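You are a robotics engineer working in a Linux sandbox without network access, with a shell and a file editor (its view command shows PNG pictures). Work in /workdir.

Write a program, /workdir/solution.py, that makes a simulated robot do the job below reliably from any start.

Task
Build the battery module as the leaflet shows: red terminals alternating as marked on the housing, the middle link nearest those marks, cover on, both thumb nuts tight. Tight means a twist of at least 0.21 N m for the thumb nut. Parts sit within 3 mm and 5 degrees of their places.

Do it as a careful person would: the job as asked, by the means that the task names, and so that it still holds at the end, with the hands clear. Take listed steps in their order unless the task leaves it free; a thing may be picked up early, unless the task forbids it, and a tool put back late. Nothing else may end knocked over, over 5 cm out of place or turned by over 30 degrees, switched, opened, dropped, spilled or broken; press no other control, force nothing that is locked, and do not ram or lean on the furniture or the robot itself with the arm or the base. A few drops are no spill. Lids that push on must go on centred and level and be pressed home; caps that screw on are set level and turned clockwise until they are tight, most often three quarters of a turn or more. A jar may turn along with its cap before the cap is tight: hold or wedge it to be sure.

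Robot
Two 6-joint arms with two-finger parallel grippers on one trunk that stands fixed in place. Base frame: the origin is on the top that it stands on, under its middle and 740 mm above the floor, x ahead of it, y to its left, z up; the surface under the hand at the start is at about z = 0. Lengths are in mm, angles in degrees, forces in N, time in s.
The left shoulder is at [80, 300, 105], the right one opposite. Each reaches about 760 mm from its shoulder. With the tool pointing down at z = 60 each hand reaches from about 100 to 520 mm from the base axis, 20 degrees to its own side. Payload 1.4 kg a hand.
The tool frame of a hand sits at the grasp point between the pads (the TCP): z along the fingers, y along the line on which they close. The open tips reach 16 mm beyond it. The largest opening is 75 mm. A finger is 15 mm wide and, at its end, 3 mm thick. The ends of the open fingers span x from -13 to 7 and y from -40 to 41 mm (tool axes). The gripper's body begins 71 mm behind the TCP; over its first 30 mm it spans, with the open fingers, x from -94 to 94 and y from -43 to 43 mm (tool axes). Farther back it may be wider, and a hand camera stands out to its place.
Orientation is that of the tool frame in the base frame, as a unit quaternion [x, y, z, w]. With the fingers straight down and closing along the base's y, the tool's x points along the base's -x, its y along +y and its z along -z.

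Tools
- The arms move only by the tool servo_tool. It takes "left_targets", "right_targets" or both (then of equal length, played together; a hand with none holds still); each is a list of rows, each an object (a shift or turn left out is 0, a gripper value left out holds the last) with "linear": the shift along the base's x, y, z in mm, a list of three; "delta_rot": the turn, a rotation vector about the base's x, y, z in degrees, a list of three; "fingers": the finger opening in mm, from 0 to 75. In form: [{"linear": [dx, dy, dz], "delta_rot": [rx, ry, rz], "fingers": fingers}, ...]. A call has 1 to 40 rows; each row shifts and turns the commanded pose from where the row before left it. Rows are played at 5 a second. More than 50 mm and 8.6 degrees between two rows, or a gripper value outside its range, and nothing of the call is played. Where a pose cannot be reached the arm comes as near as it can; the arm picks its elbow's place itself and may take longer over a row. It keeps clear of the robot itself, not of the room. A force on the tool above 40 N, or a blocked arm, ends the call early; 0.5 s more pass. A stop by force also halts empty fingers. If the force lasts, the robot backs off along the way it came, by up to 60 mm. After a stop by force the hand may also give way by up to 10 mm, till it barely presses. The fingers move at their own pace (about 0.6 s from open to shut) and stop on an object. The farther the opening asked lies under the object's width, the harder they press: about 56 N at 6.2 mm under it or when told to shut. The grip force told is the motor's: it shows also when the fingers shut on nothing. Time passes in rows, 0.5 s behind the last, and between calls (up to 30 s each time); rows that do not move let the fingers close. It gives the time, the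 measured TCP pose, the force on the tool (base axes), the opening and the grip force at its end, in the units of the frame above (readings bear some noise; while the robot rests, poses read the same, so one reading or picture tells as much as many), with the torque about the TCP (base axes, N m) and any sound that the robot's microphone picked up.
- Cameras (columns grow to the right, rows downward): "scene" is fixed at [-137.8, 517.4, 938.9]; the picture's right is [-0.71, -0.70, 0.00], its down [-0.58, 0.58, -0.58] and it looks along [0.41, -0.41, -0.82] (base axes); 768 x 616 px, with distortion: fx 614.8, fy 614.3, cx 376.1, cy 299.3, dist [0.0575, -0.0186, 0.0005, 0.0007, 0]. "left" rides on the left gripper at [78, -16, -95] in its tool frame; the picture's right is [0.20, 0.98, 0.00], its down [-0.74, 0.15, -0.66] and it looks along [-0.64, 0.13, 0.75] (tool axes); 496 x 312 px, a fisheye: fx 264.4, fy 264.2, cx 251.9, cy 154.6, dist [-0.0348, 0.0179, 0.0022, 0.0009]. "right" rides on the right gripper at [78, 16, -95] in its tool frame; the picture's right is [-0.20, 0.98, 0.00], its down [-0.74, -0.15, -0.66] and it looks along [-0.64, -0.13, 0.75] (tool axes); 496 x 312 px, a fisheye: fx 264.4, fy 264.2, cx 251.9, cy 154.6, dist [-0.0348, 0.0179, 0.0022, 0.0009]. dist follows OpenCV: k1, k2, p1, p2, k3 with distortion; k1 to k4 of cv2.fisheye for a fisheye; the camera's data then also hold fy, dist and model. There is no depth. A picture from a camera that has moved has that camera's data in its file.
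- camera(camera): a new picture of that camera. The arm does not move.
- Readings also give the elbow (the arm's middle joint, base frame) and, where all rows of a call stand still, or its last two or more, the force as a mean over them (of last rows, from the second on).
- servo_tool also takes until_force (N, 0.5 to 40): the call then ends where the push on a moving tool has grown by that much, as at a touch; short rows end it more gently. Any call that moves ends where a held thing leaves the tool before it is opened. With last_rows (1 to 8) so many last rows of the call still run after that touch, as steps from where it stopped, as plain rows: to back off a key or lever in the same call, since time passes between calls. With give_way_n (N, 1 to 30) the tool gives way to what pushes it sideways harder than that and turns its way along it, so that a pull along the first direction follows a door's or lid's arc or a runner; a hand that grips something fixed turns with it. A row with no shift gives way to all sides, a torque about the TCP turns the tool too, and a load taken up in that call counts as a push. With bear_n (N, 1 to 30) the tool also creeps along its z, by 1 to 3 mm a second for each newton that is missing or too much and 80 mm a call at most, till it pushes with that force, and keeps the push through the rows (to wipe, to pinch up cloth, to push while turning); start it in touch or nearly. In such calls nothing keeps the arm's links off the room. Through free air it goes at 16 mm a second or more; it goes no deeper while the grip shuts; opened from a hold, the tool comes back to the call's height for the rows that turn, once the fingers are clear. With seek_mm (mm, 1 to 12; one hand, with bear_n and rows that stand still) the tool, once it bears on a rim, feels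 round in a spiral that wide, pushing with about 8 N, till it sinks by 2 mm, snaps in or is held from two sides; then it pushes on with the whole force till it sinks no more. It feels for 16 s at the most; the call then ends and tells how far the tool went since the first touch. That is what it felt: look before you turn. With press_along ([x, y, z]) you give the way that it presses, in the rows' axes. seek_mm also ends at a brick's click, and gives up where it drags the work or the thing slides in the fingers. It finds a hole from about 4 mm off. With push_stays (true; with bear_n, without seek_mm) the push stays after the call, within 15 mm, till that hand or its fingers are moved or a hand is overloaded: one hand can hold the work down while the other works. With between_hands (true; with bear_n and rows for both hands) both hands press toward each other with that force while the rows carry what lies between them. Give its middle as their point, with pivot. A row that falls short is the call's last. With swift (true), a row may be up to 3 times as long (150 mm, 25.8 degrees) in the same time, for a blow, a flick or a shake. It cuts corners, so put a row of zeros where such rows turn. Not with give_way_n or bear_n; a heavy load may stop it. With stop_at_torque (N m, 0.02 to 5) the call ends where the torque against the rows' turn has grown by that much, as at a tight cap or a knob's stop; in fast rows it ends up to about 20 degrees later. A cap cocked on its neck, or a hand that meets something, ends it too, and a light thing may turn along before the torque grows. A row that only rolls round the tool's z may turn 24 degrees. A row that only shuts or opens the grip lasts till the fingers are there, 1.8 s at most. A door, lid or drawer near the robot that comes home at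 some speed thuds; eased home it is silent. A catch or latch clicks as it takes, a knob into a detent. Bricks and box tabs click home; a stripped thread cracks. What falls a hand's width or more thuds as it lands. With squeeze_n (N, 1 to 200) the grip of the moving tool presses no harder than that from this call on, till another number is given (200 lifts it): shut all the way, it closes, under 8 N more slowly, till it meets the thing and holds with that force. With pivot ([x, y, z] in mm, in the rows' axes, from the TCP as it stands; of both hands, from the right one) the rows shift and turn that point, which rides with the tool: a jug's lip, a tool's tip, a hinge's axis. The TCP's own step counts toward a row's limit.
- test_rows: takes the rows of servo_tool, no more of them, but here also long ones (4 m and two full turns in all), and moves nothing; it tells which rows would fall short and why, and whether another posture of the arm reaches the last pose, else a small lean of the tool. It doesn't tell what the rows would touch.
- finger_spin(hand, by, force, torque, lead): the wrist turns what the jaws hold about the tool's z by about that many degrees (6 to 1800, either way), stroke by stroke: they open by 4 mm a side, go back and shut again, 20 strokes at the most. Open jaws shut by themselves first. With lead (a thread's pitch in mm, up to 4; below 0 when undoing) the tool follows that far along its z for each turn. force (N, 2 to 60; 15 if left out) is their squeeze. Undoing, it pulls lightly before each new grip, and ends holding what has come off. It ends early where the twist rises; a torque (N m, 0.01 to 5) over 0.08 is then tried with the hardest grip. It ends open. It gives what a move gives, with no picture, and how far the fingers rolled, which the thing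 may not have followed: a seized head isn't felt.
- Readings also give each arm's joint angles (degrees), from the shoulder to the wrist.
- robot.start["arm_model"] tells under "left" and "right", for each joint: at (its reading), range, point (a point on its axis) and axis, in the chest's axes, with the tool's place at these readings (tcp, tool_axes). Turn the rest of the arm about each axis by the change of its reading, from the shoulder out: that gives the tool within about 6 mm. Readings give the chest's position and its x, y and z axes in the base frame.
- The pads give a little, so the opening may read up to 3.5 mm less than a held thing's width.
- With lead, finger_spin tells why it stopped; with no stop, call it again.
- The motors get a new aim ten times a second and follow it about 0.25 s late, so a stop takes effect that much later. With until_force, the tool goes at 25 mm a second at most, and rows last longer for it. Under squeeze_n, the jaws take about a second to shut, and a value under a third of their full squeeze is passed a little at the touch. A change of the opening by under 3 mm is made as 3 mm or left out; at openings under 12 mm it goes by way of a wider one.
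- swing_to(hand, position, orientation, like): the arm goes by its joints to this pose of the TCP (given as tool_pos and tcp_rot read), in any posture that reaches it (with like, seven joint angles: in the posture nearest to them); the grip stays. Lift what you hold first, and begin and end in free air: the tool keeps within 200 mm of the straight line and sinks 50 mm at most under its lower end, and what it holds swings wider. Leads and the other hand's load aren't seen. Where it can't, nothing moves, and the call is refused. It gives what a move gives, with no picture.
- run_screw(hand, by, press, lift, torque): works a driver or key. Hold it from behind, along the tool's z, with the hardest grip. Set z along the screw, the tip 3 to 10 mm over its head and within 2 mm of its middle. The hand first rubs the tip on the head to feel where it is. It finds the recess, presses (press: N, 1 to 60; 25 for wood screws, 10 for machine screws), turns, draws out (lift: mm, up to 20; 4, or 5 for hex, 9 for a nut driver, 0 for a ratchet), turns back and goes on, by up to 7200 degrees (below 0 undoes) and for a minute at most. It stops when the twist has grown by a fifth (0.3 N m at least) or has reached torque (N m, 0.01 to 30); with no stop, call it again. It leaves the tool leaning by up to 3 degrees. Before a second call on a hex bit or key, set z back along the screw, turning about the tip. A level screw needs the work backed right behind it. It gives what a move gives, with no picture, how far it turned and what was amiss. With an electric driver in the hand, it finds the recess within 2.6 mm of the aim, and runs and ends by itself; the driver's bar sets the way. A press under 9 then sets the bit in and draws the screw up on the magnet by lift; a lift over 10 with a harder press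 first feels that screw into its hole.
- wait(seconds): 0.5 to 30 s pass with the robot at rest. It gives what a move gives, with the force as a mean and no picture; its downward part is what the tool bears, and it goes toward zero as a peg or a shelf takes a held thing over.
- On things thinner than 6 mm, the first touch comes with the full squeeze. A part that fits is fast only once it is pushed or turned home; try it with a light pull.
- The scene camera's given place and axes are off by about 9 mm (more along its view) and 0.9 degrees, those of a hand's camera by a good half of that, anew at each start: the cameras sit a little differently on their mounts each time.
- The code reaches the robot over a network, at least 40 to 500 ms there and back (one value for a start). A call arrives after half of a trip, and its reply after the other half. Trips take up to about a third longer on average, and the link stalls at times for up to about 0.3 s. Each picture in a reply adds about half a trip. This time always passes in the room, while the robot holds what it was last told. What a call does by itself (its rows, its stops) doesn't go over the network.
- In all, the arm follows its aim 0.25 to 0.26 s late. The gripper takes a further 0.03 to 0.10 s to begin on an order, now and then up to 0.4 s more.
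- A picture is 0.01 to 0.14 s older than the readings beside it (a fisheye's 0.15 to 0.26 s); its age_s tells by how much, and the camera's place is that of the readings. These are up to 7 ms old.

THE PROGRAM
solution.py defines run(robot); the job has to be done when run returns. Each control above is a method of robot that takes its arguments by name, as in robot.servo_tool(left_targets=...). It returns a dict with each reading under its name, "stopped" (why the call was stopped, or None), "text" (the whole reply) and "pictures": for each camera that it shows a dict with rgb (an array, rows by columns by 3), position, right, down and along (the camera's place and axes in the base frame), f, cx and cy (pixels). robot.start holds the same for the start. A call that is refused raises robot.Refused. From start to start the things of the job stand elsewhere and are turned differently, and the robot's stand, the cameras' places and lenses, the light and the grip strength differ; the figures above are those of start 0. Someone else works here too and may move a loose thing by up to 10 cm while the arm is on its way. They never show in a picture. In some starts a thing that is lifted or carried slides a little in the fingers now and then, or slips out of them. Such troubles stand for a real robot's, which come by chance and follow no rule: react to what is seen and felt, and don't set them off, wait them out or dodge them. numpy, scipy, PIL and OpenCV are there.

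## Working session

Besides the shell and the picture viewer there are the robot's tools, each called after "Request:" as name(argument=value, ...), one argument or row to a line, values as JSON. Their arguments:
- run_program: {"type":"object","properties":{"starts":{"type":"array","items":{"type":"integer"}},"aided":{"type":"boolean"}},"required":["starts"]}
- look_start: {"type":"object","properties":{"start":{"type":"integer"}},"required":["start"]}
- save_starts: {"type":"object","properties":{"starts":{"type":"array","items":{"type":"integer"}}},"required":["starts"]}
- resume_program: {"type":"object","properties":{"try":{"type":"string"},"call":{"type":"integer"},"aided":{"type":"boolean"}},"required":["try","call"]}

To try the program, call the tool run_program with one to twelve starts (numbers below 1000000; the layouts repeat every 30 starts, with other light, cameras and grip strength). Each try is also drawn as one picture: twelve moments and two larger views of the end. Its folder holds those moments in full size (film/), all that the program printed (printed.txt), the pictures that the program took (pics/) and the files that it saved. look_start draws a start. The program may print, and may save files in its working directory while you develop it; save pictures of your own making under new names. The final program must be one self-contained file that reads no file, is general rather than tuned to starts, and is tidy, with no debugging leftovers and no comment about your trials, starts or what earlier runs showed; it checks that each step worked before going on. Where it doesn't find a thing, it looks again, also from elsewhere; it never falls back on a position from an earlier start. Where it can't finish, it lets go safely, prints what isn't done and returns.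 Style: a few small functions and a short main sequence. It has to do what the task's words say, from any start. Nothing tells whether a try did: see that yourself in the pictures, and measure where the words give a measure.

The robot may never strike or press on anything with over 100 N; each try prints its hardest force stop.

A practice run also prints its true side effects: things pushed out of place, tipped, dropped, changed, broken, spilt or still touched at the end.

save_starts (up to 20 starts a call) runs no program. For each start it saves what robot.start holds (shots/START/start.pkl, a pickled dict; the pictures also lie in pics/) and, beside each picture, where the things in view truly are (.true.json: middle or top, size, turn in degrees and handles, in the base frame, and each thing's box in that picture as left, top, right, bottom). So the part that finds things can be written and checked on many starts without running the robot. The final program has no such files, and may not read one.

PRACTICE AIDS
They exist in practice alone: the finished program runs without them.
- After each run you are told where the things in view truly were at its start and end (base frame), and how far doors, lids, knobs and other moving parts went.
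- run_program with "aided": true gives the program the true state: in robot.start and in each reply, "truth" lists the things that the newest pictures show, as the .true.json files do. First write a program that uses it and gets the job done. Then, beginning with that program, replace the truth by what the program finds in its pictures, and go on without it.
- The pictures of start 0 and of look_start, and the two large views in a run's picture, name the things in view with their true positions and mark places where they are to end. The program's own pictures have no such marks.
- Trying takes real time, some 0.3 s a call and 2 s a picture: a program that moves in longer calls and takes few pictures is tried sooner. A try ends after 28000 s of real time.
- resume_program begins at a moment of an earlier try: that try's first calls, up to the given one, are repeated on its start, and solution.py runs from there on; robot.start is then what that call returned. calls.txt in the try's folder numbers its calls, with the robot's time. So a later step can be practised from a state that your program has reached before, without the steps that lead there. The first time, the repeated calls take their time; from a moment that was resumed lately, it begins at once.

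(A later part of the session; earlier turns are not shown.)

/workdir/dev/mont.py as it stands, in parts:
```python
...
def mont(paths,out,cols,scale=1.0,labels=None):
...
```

View /workdir/dev/m0.png

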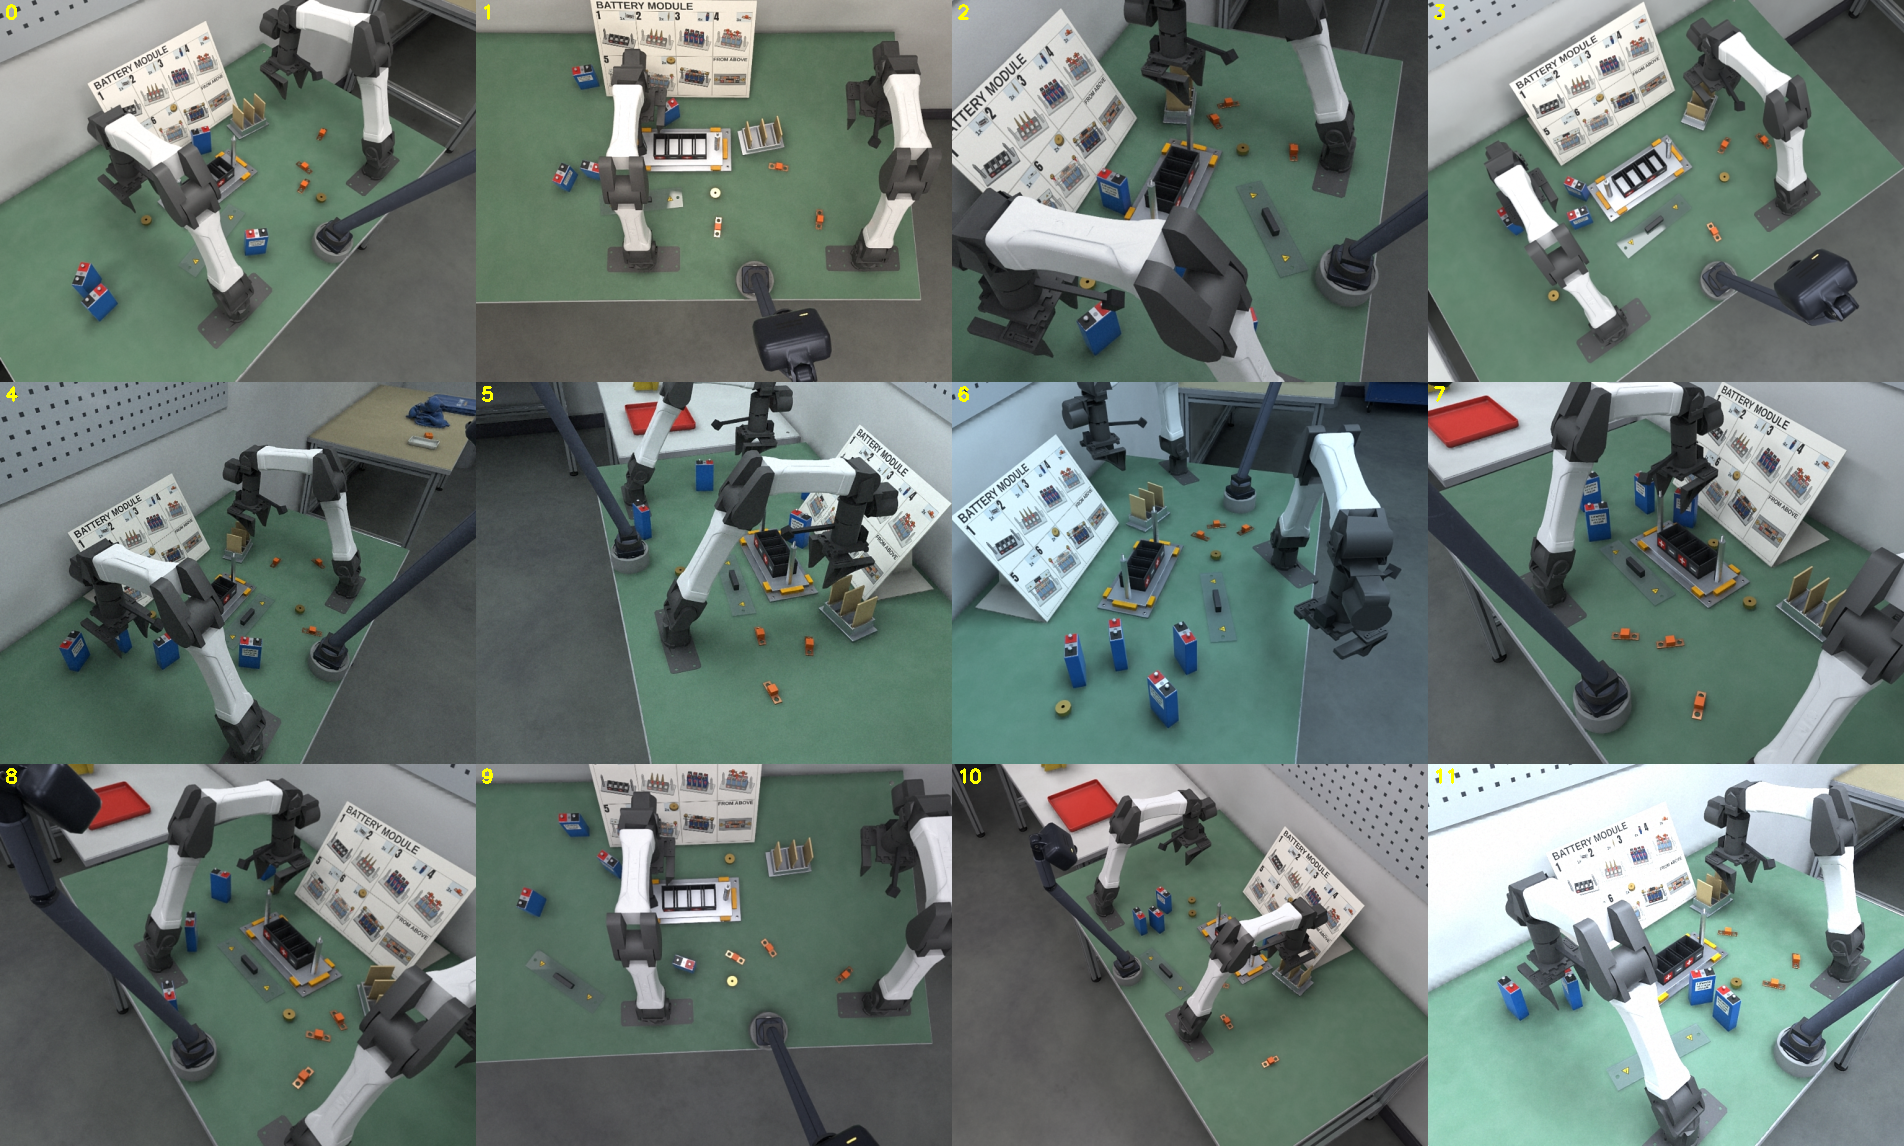

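View /workdir/dev/m1.png

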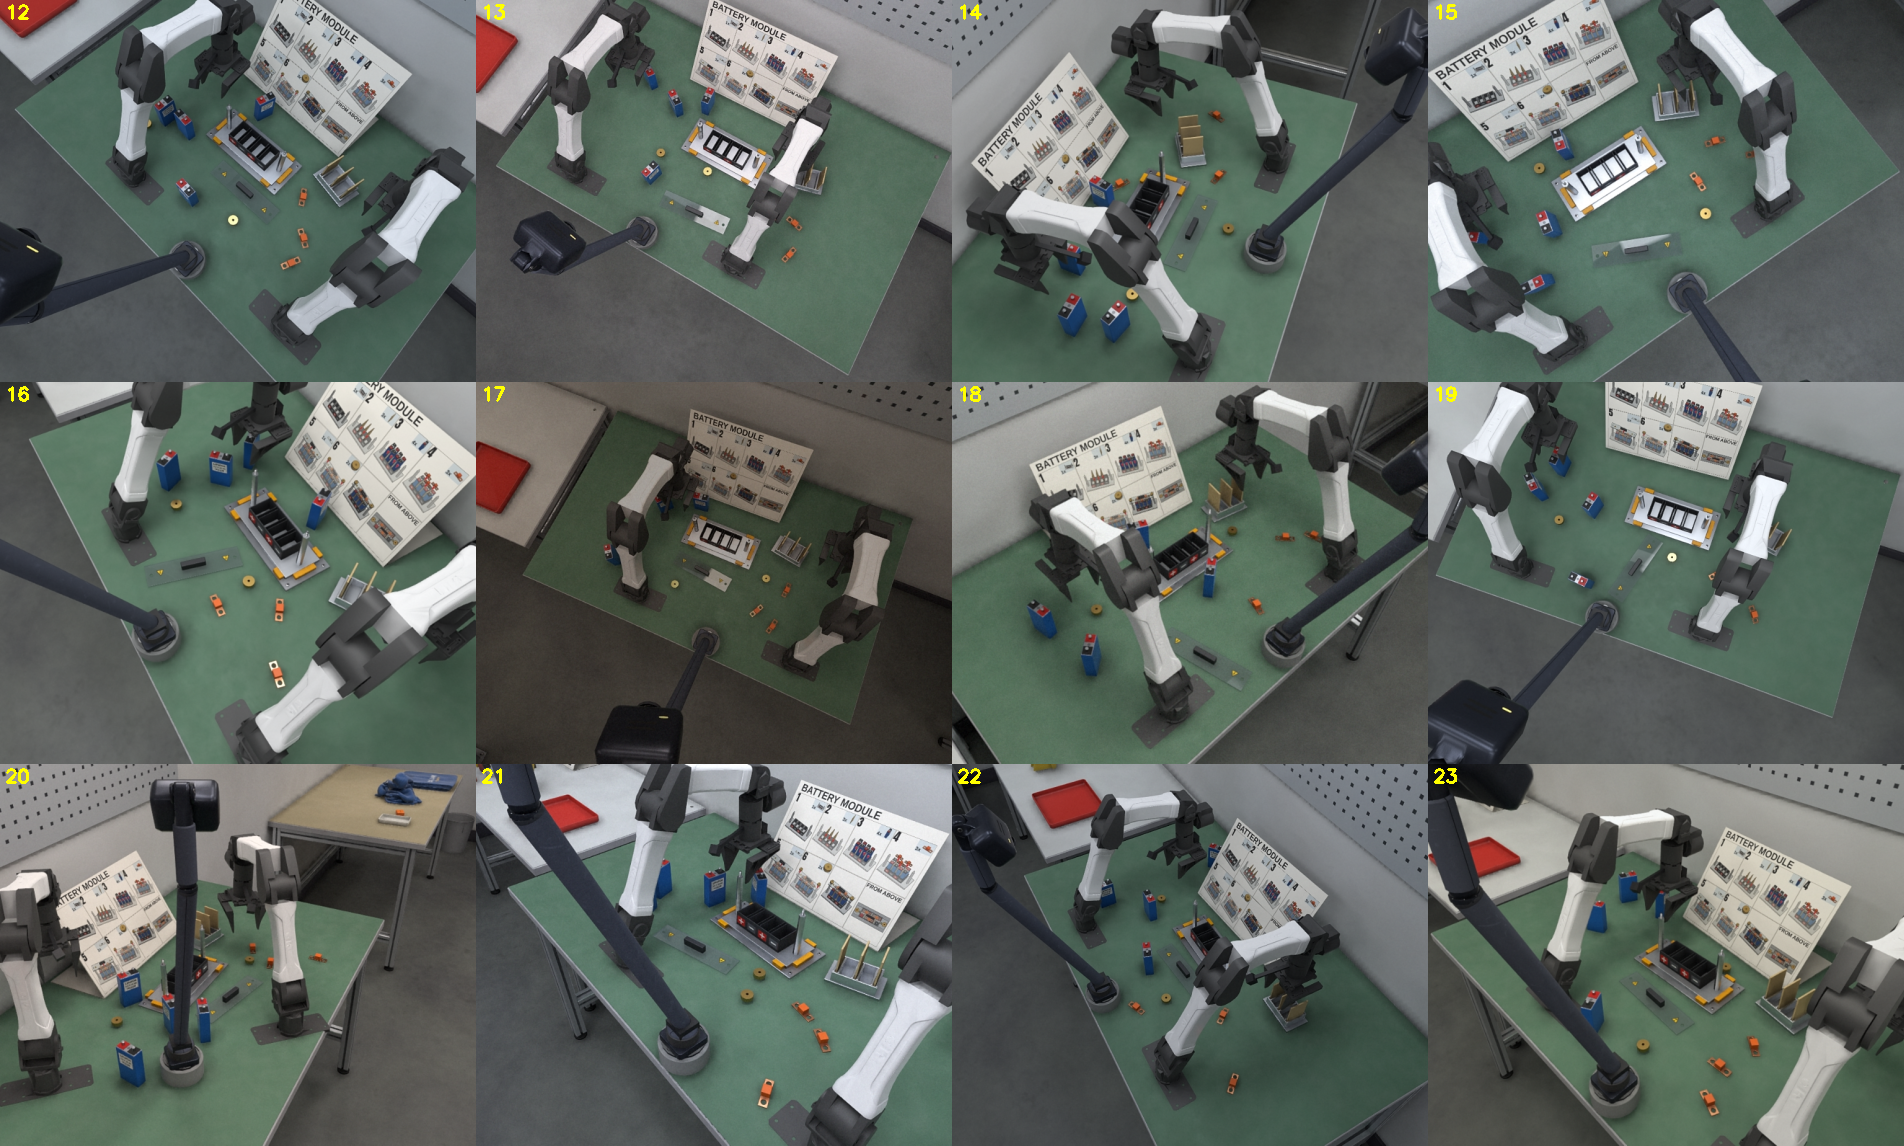

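View /workdir/dev/m2.png

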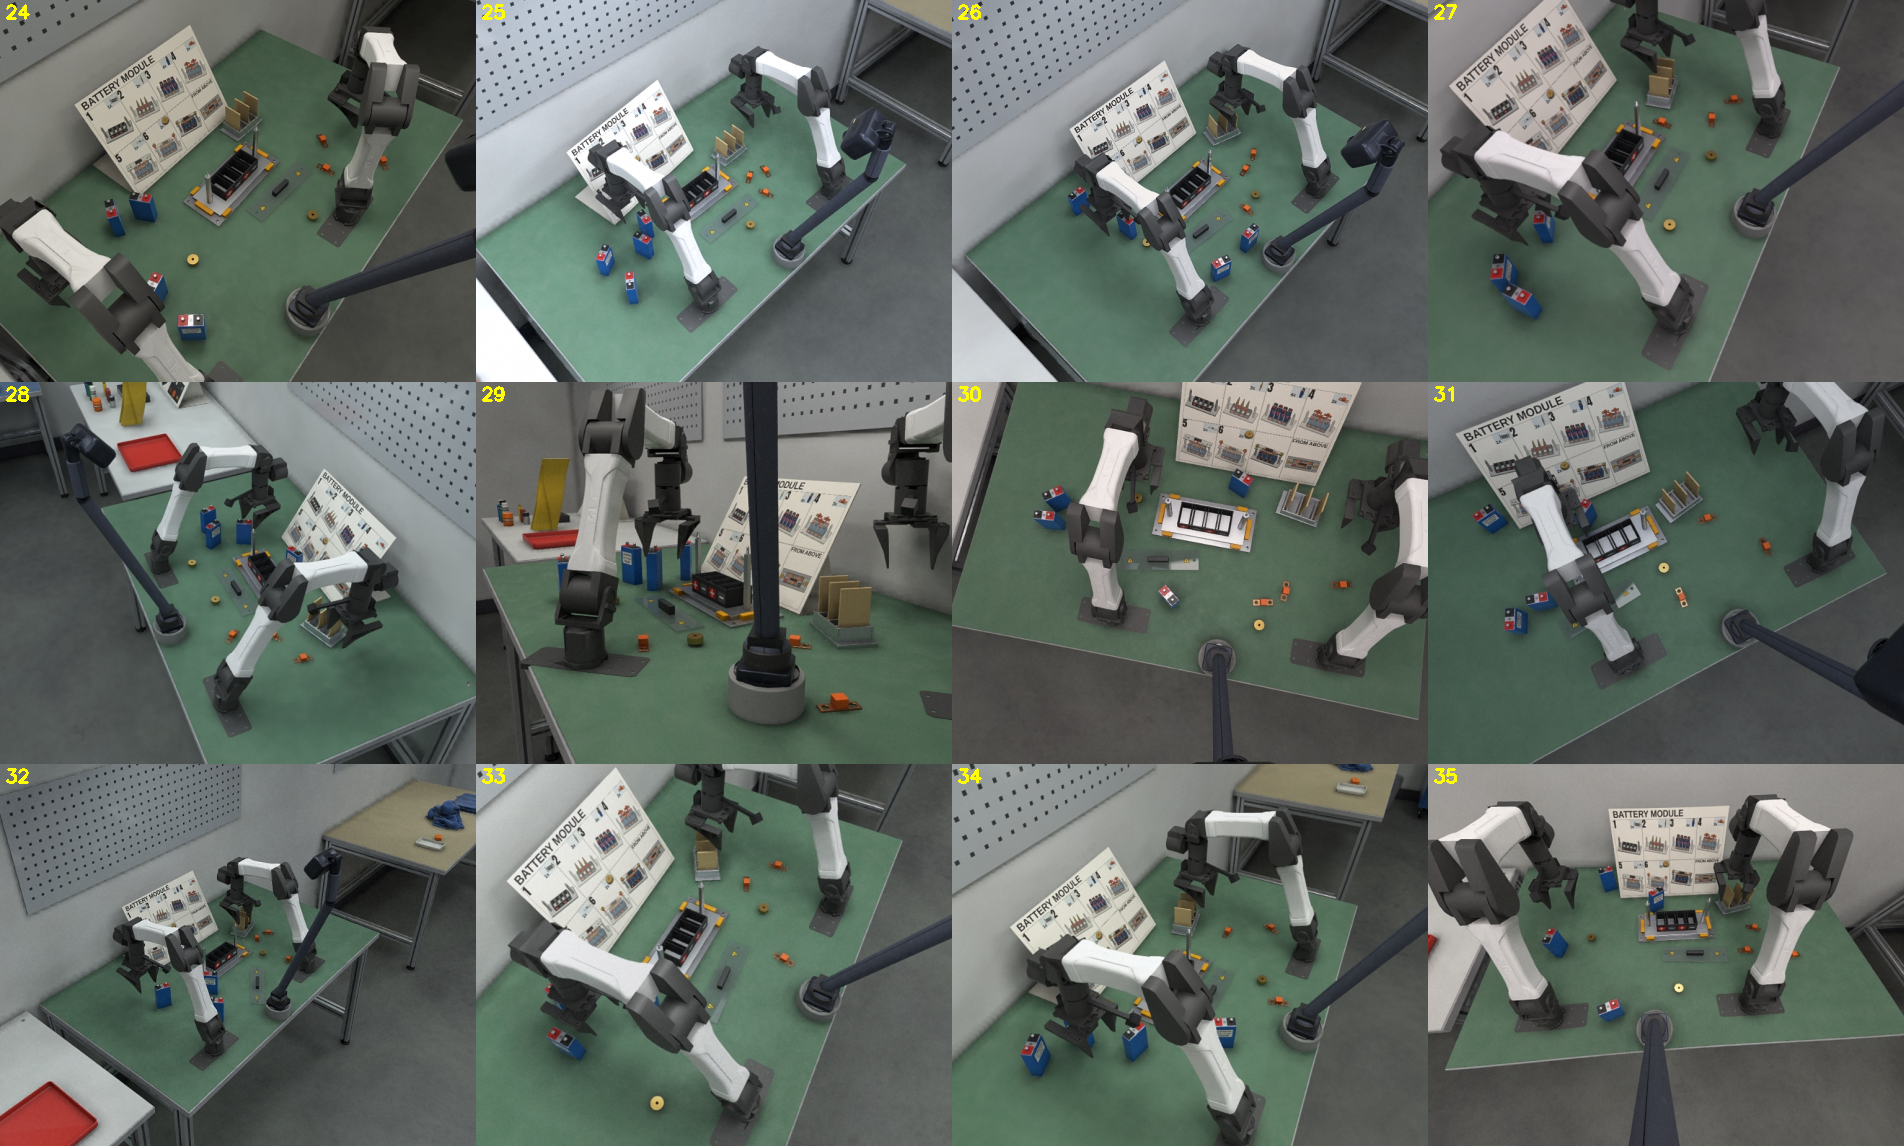

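```bash
cd /workdir/dev; cat > lay.py <<'E'
import json,pickle,numpy as np,cv2
def things(i):
    T={}
    for c in ['scene','left','right']:
        for t in json.load(open(f'/workdir/shots/{i}/pics/000_{c}.true.json'))['things']:
            T[(t['name'],tuple(t['centre']))]=t
    return list(T.values())
if __name__=='__main__':
    from mont import mont
    ims=[]
    col={'small cell':(255,0,0),'cell separator':(0,150,150),'cell link':(0,120,255),'module cover':(150,150,150),'thumb nut':(0,200,200),'slotted holder':(90,90,90),'module housing':(0,0,0),'leaflet':(0,200,0)}
    for i in range(30):
        im=np.full((300,470,3),255,np.uint8)
        P=lambda x,y:(int(250-y/3),int(270-x/3))
        for y in (300,-300):
            cv2.circle(im,P(60,y),15,(0,0,255),1)
            cv2.circle(im,P(60,y),int(480/3),(200,200,255),1)
        cv2.circle(im,P(0,0),15,(0,0,255),1)
        for t in things(i):
            x,y,_=t['centre'];a=np.radians(t['yaw']);sx,sy,_=t['size']
            pts=[P(x+np.cos(a)*u*sx/2-np.sin(a)*v*sy/2,y+np.sin(a)*u*sx/2+np.cos(a)*v*sy/2) for u,v in [(1,1),(1,-1),(-1,-1),(-1,1)]]
            cv2.polylines(im,[np.array(pts)],True,col[t['name']],2)
        ims.append(im)
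    mont(ims[:16],'l0.png',4,1,list(range(16)));mont(ims[16:],'l1.png',4,1,list(range(16,30)))
    for i in list(range(30))+[30,31]:
        print(i,[(t['name'][-7:],t['centre'][:2],t['yaw']) for t in things(i) if t['name'] in('module housing','slotted holder','leaflet','module cover')])
    print({(t['name'],tuple(t['size'])) for i in range(40) for t in things(i)})
E
python3 lay.py
```

```text
0 [('e cover', [237.0, 210.0], -79.0), (' holder', [466.0, -165.0], -100.0), ('housing', [373.0, 100.0], -90.0), ('leaflet', [640.0, 11.0], -90.0)]
1 [('e cover', [222.0, 310.0], -84.0), ('housing', [373.0, 200.0], -90.0), ('leaflet', [632.0, 209.0], -91.0), (' holder', [403.0, -31.0], -79.0)]
2 [('e cover', [156.0, -77.0], 127.0), (' holder', [455.0, -357.0], -75.0), ('housing', [373.0, -100.0], -90.0), ('leaflet', [638.0, -73.0], -90.0)]
3 [('e cover', [230.0, 49.0], 94.0), (' holder', [448.0, -274.0], -58.0), ('housing', [373.0, 0.0], -90.0), ('leaflet', [637.0, -40.0], -89.0)]
4 [('e cover', [258.0, -11.0], -91.0), (' holder', [465.0, -270.0], -78.0), ('housing', [373.0, 0.0], -90.0), ('leaflet', [646.0, -6.0], -88.0)]
5 [('e cover', [242.0, -156.0], 86.0), (' holder', [465.0, -348.0], -76.0), ('housing', [373.0, -100.0], -90.0), ('leaflet', [631.0, -92.0], -90.0)]
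6 [('e cover', [299.0, 348.0], -114.0), (' holder', [285.0, -69.0], -154.0), ('leaflet', [589.0, -12.0], -135.0), ('housing', [405.0, 161.0], -135.0)]
7 [('e cover', [255.0, 248.0], -92.0), ('housing', [373.0, 200.0], -90.0), ('leaflet', [630.0, 256.0], -96.0), (' holder', [461.0, -94.0], -91.0)]
8 [('e cover', [251.0, 158.0], -89.0), ('housing', [373.0, 150.0], -90.0), (' holder', [444.0, -109.0], -122.0), ('leaflet', [634.0, 122.0], -89.0)]
9 [('e cover', [157.0, 552.0], 53.0), ('housing', [373.0, 200.0], -90.0), (' holder', [478.0, -90.0], -85.0), ('leaflet', [637.0, 215.0], -90.0)]
10 [('e cover', [112.0, -65.0], -81.0), (' holder', [467.0, -315.0], -78.0), ('housing', [373.0, -100.0], -90.0), ('leaflet', [639.0, -117.0], -92.0)]
11 [('e cover', [209.0, 213.0], 77.0), (' holder', [491.0, -284.0], -89.0), ('housing', [373.0, 0.0], -90.0), ('leaflet', [646.0, -78.0], -89.0)]
12 [('e cover', [256.0, 27.0], -90.0), (' holder', [461.0, -153.0], -102.0), ('housing', [373.0, 100.0], -90.0), ('leaflet', [643.0, 100.0], -93.0)]
13 [('e cover', [143.0, -107.0], -84.0), (' holder', [419.0, -369.0], -76.0), ('housing', [373.0, -100.0], -90.0), ('leaflet', [647.0, -59.0], -89.0)]
14 [('e cover', [193.0, 3.0], -90.0), (' holder', [304.0, -254.0], -58.0), ('housing', [323.0, 0.0], -90.0), ('leaflet', [588.0, -23.0], -89.0)]
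15 [('e cover', [158.0, 49.0], 65.0), (' holder', [432.0, -255.0], -116.0), ('housing', [373.0, 0.0], -90.0), ('leaflet', [646.0, 2.0], -90.0)]
16 [('e cover', [155.0, 125.0], 164.0), (' holder', [439.0, -153.0], -61.0), ('housing', [373.0, 100.0], -90.0), ('leaflet', [642.0, 100.0], -90.0)]
17 [('e cover', [233.0, 119.0], 84.0), (' holder', [439.0, -161.0], -99.0), ('housing', [373.0, 100.0], -90.0), ('leaflet', [623.0, 129.0], -89.0)]
18 [('e cover', [109.0, 158.0], 15.0), (' holder', [450.0, -248.0], -100.0), ('housing', [373.0, 0.0], -90.0), ('leaflet', [640.0, 12.0], -92.0)]
19 [('e cover', [179.0, -41.0], 165.0), (' holder', [408.0, -399.0], -101.0), ('housing', [373.0, -100.0], -90.0), ('leaflet', [636.0, -15.0], -86.0)]
20 [('e cover', [228.0, -192.0], -57.0), (' holder', [557.0, -205.0], -56.0), ('housing', [334.0, -90.0], -45.0), ('leaflet', [556.0, 67.0], -44.0)]
21 [('e cover', [205.0, 229.0], 104.0), ('housing', [373.0, 150.0], -90.0), (' holder', [422.0, -93.0], -70.0), ('leaflet', [635.0, 143.0], -89.0)]
22 [('e cover', [256.0, -29.0], -86.0), (' holder', [450.0, -298.0], -92.0), ('leaflet', [577.0, 45.0], -86.0), ('housing', [373.0, 0.0], -90.0)]
23 [('e cover', [238.0, 134.0], -95.0), ('housing', [373.0, 150.0], -90.0), (' holder', [442.0, -110.0], -99.0), ('leaflet', [626.0, 120.0], -97.0)]
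24 [('e cover', [248.0, -257.0], -94.0), (' holder', [489.0, -389.0], -92.0), ('housing', [373.0, -200.0], -90.0)]
25 [('e cover', [231.0, 33.0], -91.0), (' holder', [435.0, -175.0], -89.0), ('leaflet', [602.0, 132.0], -82.0), ('housing', [373.0, 50.0], -90.0)]
26 [('e cover', [239.0, 93.0], 83.0), (' holder', [462.0, -280.0], -108.0), ('housing', [373.0, 0.0], -90.0), ('leaflet', [631.0, -7.0], -91.0)]
27 [('e cover', [248.0, 0.0], -90.0), (' holder', [395.0, -291.0], -76.0), ('housing', [373.0, 0.0], -90.0), ('leaflet', [639.0, -65.0], -90.0)]
28 [('e cover', [257.0, 87.0], -89.0), (' holder', [434.0, -183.0], -71.0), ('housing', [373.0, 100.0], -90.0), ('leaflet', [619.0, 67.0], -91.0)]
29 [('e cover', [313.0, 255.0], -137.0), ('housing', [405.0, 161.0], -135.0), (' holder', [280.0, -98.0], -154.0), ('leaflet', [579.0, 66.0], -134.0)]
30 [('e cover', [237.0, 210.0], -79.0), (' holder', [466.0, -165.0], -100.0), ('housing', [373.0, 100.0], -90.0), ('leaflet', [640.0, 11.0], -90.0)]
31 [('e cover', [222.0, 310.0], -84.0), ('housing', [373.0, 200.0], -90.0), ('leaflet', [632.0, 209.0], -91.0), (' holder', [403.0, -31.0], -79.0)]
{('cell link', (56.0, 17.0, 17.0)), ('module housing', (240.0, 100.0, 142.0)), ('cell separator', (4.0, 56.0, 94.0)), ('slotted holder', (124.0, 74.0, 34.0)), ('small cell', (26.0, 56.0, 108.0)), ('thumb nut', (28.0, 28.0, 16.0)), ('module cover', (232.0, 58.0, 25.0)), ('leaflet', (420.0, 193.0, 265.0))}
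```

View /workdir/dev/l0.png

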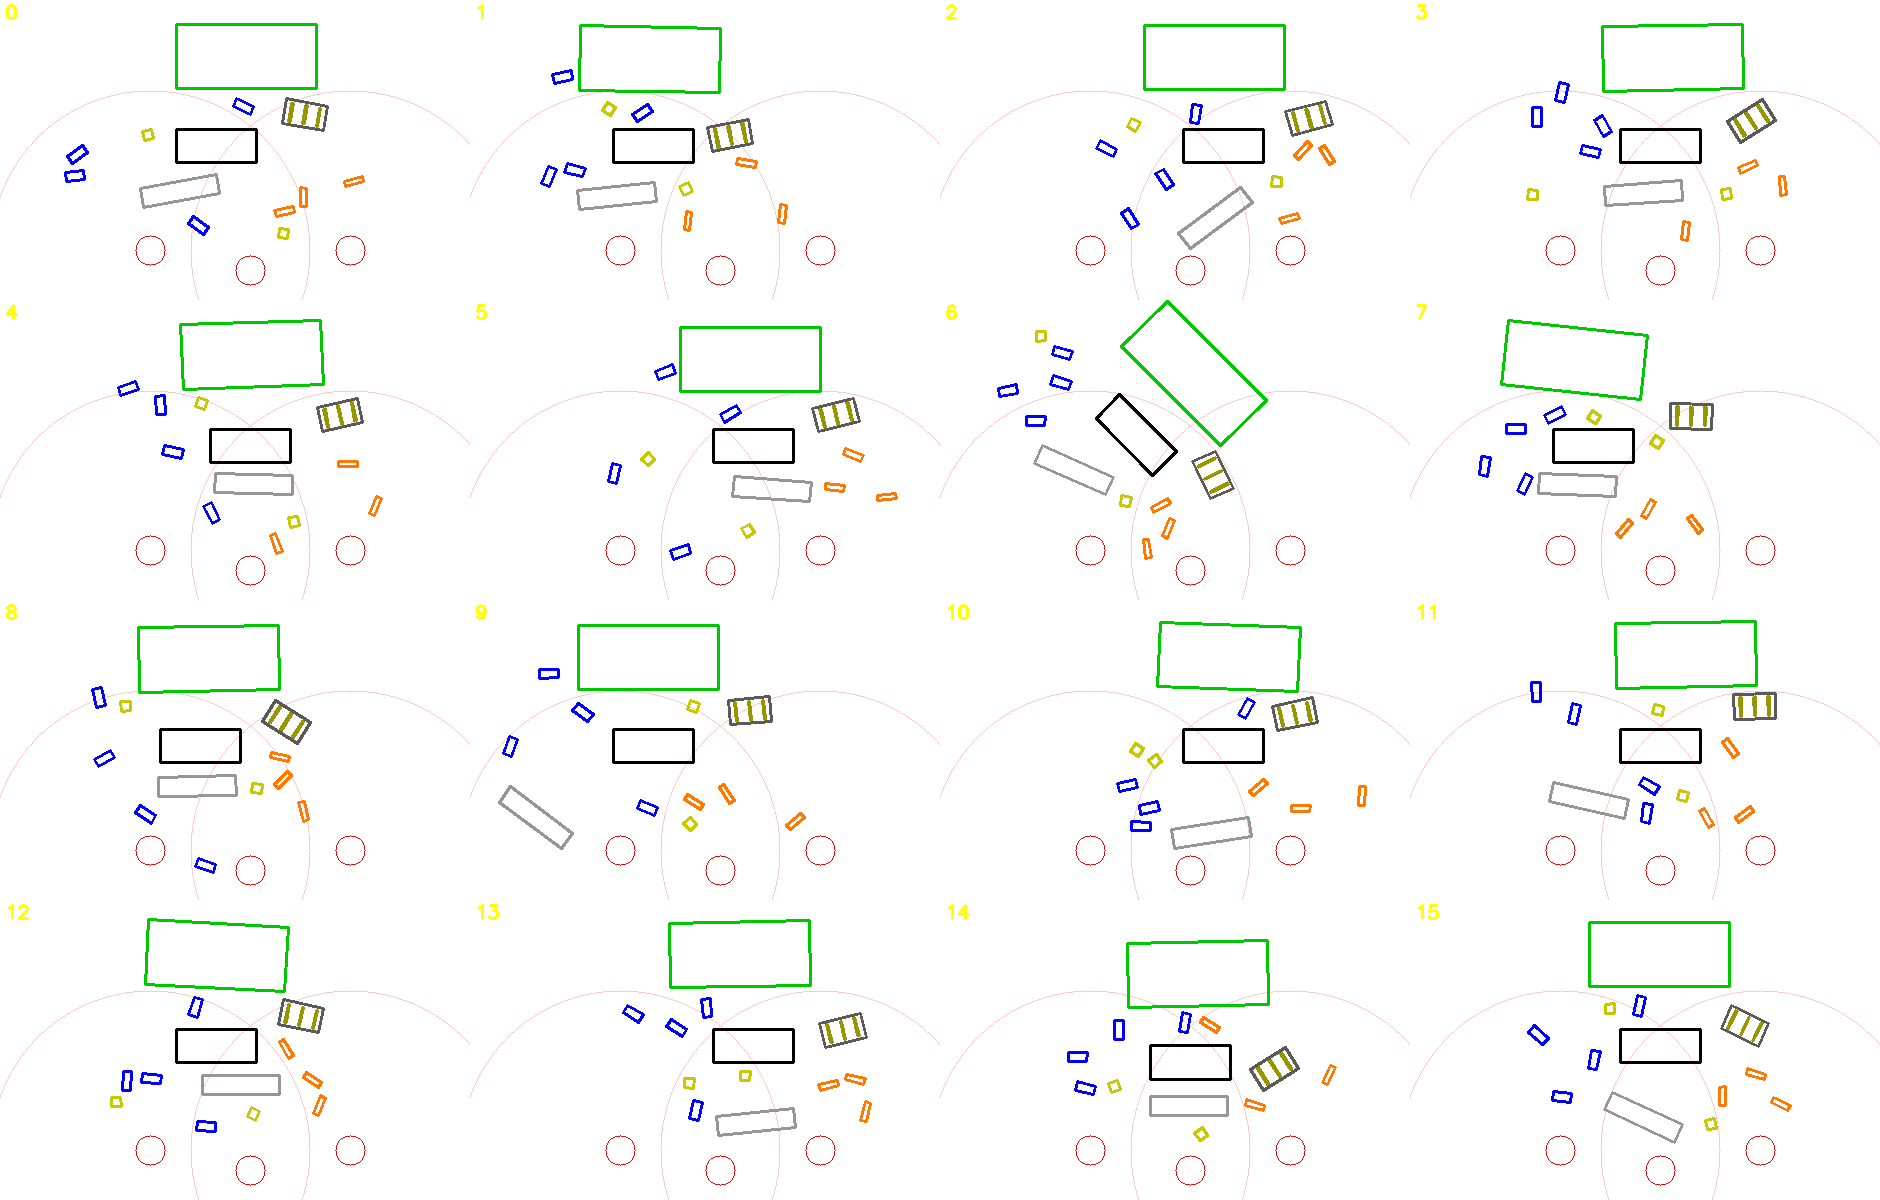

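View /workdir/dev/l1.png

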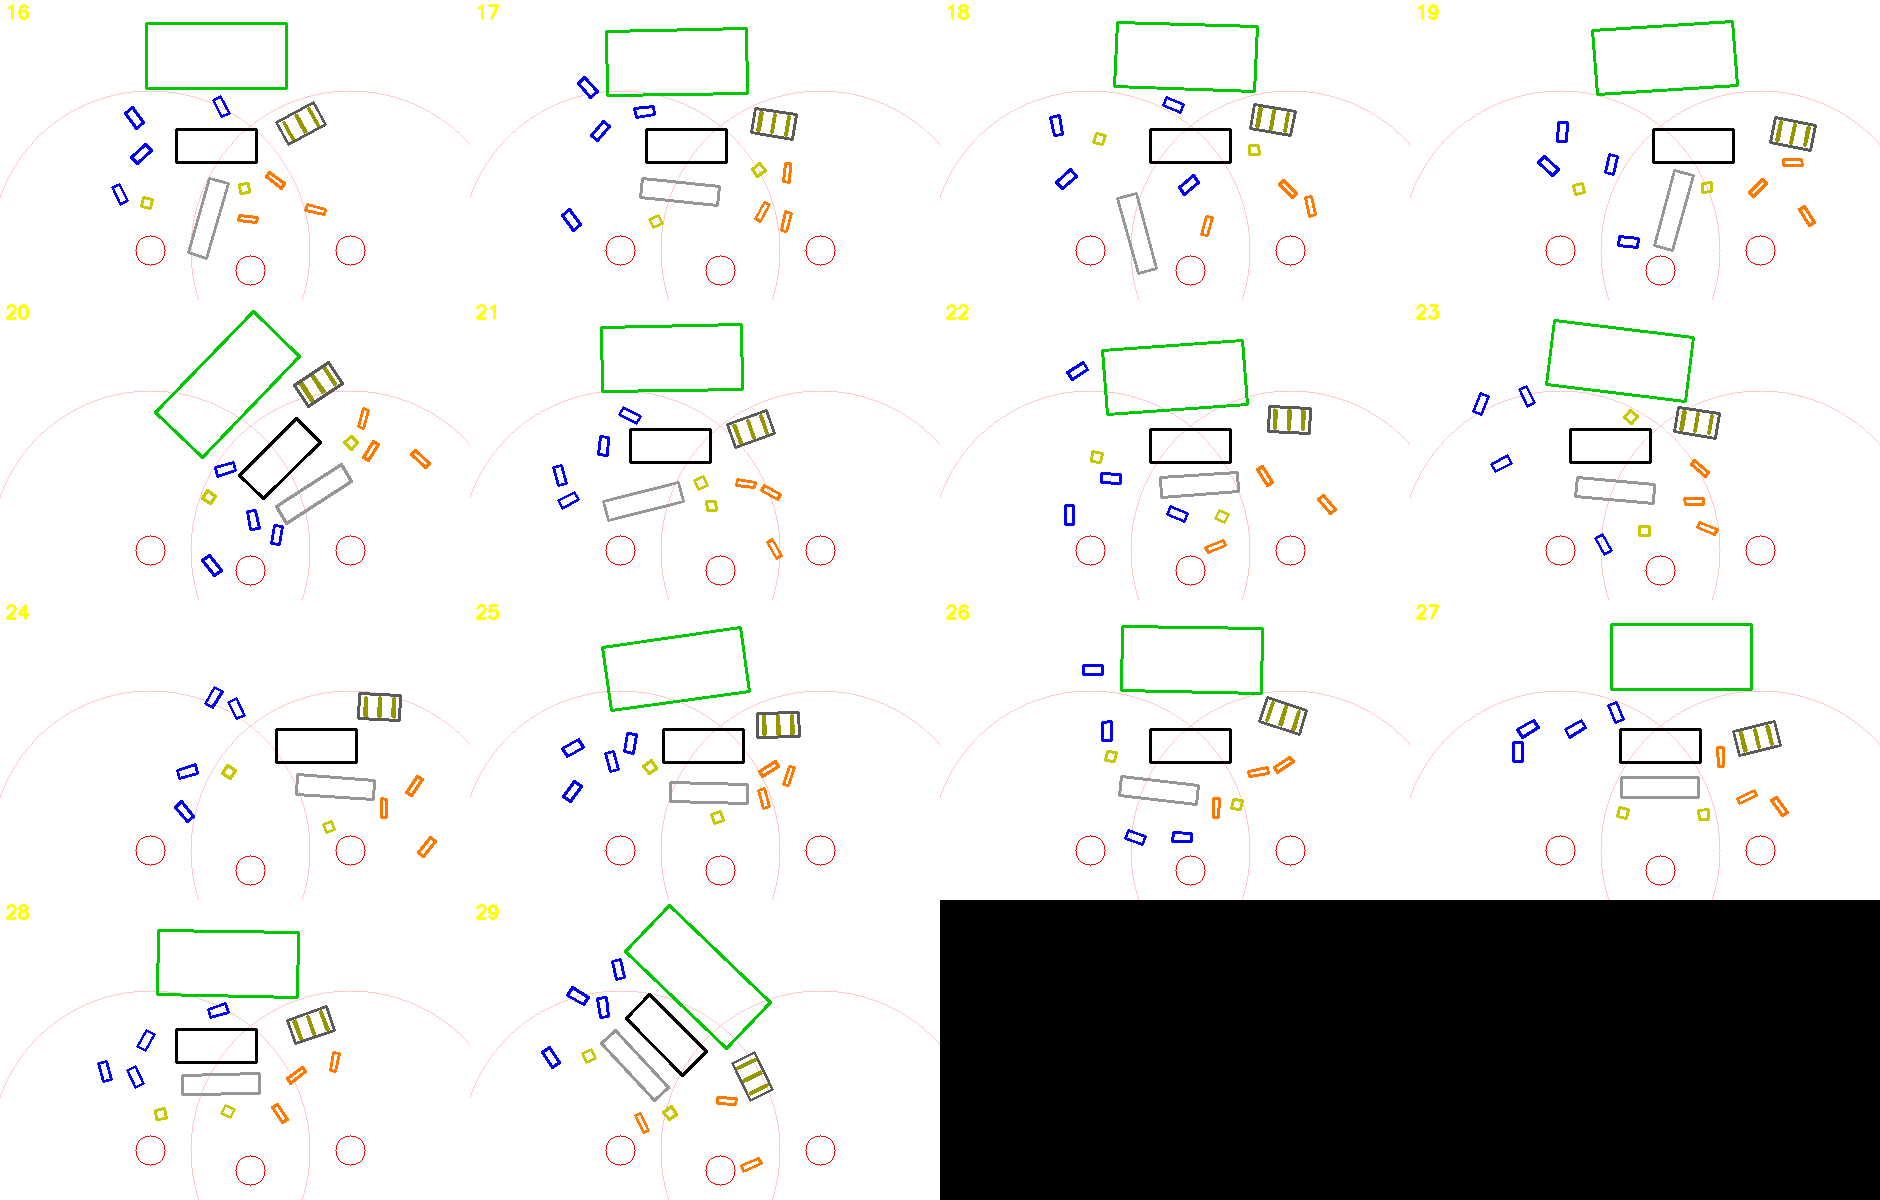

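```bash
cd /workdir; cat > dev/explib.py <<'E'
import numpy as np, pickle, json
from scipy.spatial.transform import Rotation as Rot
DOWN=np.diag([-1.,1,-1])
def rz(a): return Rot.from_euler('z',a,degrees=True).as_matrix()
def ry(a): return Rot.from_euler('y',a,degrees=True).as_matrix()
def rx(a): return Rot.from_euler('x',a,degrees=True).as_matrix()
LOG=[]
class Ex:
    def __init__(s,robot):
        s.r=robot; s.last=robot.start
        s.cmd={h:s.meas(h) for h in('left','right')}
    def meas(s,h):
        return np.array(s.last[h+'_tool_pos']),Rot.from_quat(s.last[h+'_tcp_rot']).as_matrix()
    def note(s,r,tag):
        if 'left_tool_pos' in r: s.last=r
        LOG.append((tag,r)); return r
    def go(s,h,p,R=None,fingers=None,step=30,settle=1,**kw):
        p0,R0=s.cmd[h]; p=np.array(p,float); R=R0 if R is None else R
        rv=Rot.from_matrix(R@R0.T).as_rotvec(degrees=True)
        n=max(1,int(np.ceil(max(np.linalg.norm(p-p0)/step,np.linalg.norm(rv)/8))))
        row={'linear':list((p-p0)/n),'delta_rot':list(rv/n)}
        if fingers is not None: row['fingers']=fingers
        r=s.r.servo_tool(**{h+'_targets':[row]*n+[{}]*settle},**kw)
        s.note(r,'go'); s.cmd[h]=(p,R)
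        pm,Rm=s.meas(h)
        print(h,'cmd',p.round(1),'err',(pm-p).round(1),Rot.from_matrix(Rm@R.T).as_rotvec(degrees=True).round(1),'F',r[h+'_contact_force'],'q',r[h+'_joint angles'],r['stopped'],list(r.get('pictures',{})),r['clock'])
        return r
    def pic(s,c,tag='pic'):
        return s.note(s.r.camera(camera=c),tag)
    def save(s):
        pickle.dump(LOG,open('log.pkl','wb'))
def find(r,name): return [t for t in truth(r) if t['name']==name]
def truth(r):
    t=r['truth']
    return t
E
cat dev/explib.py > solution.py; cat >> solution.py <<'E'
def run(robot):
    e=Ex(robot)
    print(robot.start['truth'])
    print([m for m in dir(robot) if not m.startswith('_')])
    r=e.go('left',[380,300,250]); print(r['text']); print(r.keys())
    e.go('right',[300,-350,250])
    r=e.pic('scene'); print(r['text']); print(r.keys())
    # leaflet views
    for y in (120,0):
        e.go('left',[470,y,260],ry(-35)@DOWN); e.pic('left')
    e.go('left',[430,0,200],ry(-25)@DOWN); e.pic('left')
    e.go('left',[420,0,200],rz(-30)@ry(-25)@DOWN); e.pic('left')
    e.go('left',[370,0,200],rz(0)@ry(10)@DOWN); e.pic('left')
    e.go('left',[370,0,200],rz(0)@ry(0)@DOWN); e.pic('left')
    e.go('left',[370,0,120],rz(0)@ry(0)@DOWN); e.pic('left')
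    e.go('left',[300,0,120],rz(0)@ry(0)@DOWN); e.pic('left')
    e.go('left',[240,0,70],rz(0)@ry(0)@DOWN); e.pic('left')
    e.go('left',[240,0,200],rz(0)@ry(0)@DOWN); r=e.pic('left')
    print(r['truth'])
    print(robot.test_rows(left_targets=[{'linear':[300,0,0]}]))
    e.save()
E
```

```text
(no output)
```

Request:
run_program(
  starts=[3],
  aided=true,
)

```text
start 3: the program ran to its end; ended at 30 s after 24 calls; force stops 0; side effects: none; picture: runs/004_start3/film.png
truly, at the start (base frame, mm): small cell middle [432.0, 171.0, 54.0], turned 120.0 degrees; small cell middle [356.0, 209.0, 54.0], turned 167.0 degrees; small cell middle [532.0, 294.0, 54.0], turned 77.0 degrees; small cell middle [460.0, 370.0, 54.0], turned 90.0 degrees; cell separator middle [426.0, -239.0, 55.0], turned -59.0 degrees; cell link middle [117.0, -77.0, 9.0], turned -7.0 degrees; cell separator middle [448.0, -274.0, 55.0], turned -58.0 degrees; cell link middle [310.0, -264.0, 9.0], turned -66.0 degrees; cell separator middle [470.0, -310.0, 55.0], turned -58.0 degrees; cell link middle [253.0, -368.0, 9.0], turned -176.0 degrees; module cover middle [230.0, 49.0, 13.0], turned 94.0 degrees; thumb nut middle [226.0, 382.0, 8.0], turned 89.0 degrees; thumb nut middle [228.0, -199.0, 8.0], turned -173.0 degrees; slotted holder middle [448.0, -274.0, 17.0], turned -58.0 degrees; module housing middle [373.0, 0.0, 77.0], turned -90.0 degrees; leaflet middle [637.0, -40.0, 133.0], turned -89.0 degrees
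truly, at the end (base frame, mm): small cell middle [432.0, 171.0, 54.0], turned 120.0 degrees; small cell middle [356.0, 209.0, 54.0], turned 167.0 degrees; small cell middle [532.0, 294.0, 54.0], turned 77.0 degrees; small cell middle [460.0, 370.0, 54.0], turned 90.0 degrees; cell separator middle [426.0, -239.0, 55.0], turned -59.0 degrees; cell link middle [117.0, -77.0, 9.0], turned -7.0 degrees; cell separator middle [448.0, -274.0, 55.0], turned -58.0 degrees; cell link middle [310.0, -264.0, 9.0], turned -66.0 degrees; cell separator middle [470.0, -310.0, 55.0], turned -58.0 degrees; cell link middle [253.0, -368.0, 9.0], turned -176.0 degrees; module cover middle [230.0, 49.0, 13.0], turned 94.0 degrees; thumb nut middle [226.0, 382.0, 8.0], turned 89.0 degrees; thumb nut middle [228.0, -199.0, 8.0], turned -173.0 degrees; module housing middle [373.0, 0.0, 77.0], turned -90.0 degrees; slotted holder middle [448.0, -274.0, 17.0], turned -58.0 degrees; leaflet middle [637.0, -40.0, 133.0], turned -89.0 degrees
base axes)', 'left hand would fall short': 'row 1 (row 1: joint 4 at its end (1 is at the shoulder); short by 116.0 mm and 0.0 degrees; no clear posture reaches the last pose from here; it does with the tool turned by [-7.0, -29.0, 0.0] degrees about the base axes)', 'truth': [{'name': 'small cell', 'centre': [432.0, 171.0, 54.0], 'size': [26.0, 56.0, 108.0], 'yaw': 120.0, 'tilt': 0, 'foot_top_z': [0.0, 108.0]}, {'name': 'small cell', 'centre': [356.0, 209.0, 54.0], 'size': [26.0, 56.0, 108.0], 'yaw': 167.0, 'tilt': 0, 'foot_top_z': [0.0, 108.0]}, {'name': 'small cell', 'centre': [532.0, 294.0, 54.0], 'size': [26.0, 56.0, 108.0], 'yaw': 77.0, 'tilt': 0, 'foot_top_z': [0.0, 108.0]}, {'name': 'small cell', 'centre': [460.0, 370.0, 54.0], 'size': [26.0, 56.0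, 108.0], 'yaw': 90.0, 'tilt': 0, 'foot_top_z': [0.0, 108.0]}, {'name': 'cell separator', 'centre': [426.0, -239.0, 55.0], 'size': [4.0, 56.0, 94.0], 'yaw': -59.0, 'tilt': 0, 'foot_top_z': [8.0, 102.0]}, {'name': 'cell link', 'centre': [117.0, -77.0, 9.0], 'size': [56.0, 17.0, 17.0], 'yaw': -7.0, 'tilt': 0, 'foot_top_z': [0.0, 17.0]}, {'name': 'cell separator', 'centre': [448.0, -274.0, 55.0], 'size': [4.0, 56.0, 94.0], 'yaw': -58.0, 'tilt': 0, 'foot_top_z': [8.0, 102.0]}, {'name': 'cell link', 'centre': [310.0, -264.0, 9.0], 'size': [56.0, 17.0, 17.0], 'yaw': -66.0, 'tilt': 0, 'foot_top_z': [0.0, 17.0]}, {'name': 'cell separator', 'centre': [470.0, -310.0, 55.0], 'size': [4.0, 56.0, 94.0], 'yaw': -58.0, 'tilt': 0, 'foot_top_z': [8.0, 102.0]}, {'name': 'cell link', 'centre': [253.0, -368.0, 9.0], 'size': [56.0, 17.0, 17.0], 'yaw': -176.0, 'tilt': 0, 'foot_top_z': [0.0, 17.0]}, {'name': 'module cover', 'centre': [230.0, 49.0, 13.0], 'size': [232.0, 58.0, 25.0], 'yaw': 94.0, 'tilt': 0, 'foot_top_z': [0.0, 25.0]}, {'name': 'thumb nut', 'centre': [226.0, 382.0, 8.0], 'size': [28.0, 28.0, 16.0], 'yaw': 89.0, 'tilt': 0, 'foot_top_z': [0.0, 16.0]}, {'name': 'thumb nut', 'centre': [228.0, -199.0, 8.0], 'size': [28.0, 28.0, 16.0], 'yaw': -173.0, 'tilt': 0, 'foot_top_z': [0.0, 16.0]}, {'name': 'module housing', 'centre': [373.0, 0.0, 77.0], 'size': [240.0, 100.0, 142.0], 'yaw': -90.0, 'tilt': 0, 'foot_top_z': [6.0, 148.0]}, {'name': 'slotted holder', 'centre': [448.0, -274.0, 17.0], 'size': [124.0, 74.0, 34.0], 'yaw': -58.0, 'tilt': 0, 'foot_top_z': [0.0, 34.0]}, {'name': 'leaflet', 'centre': [637.0, -40.0, 133.0], 'size': [420.0, 193.0, 265.0], 'yaw': -89.0, 'tilt': 0, 'foot_top_z': [0.0, 265.0]}], 'pictures': {}}
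```

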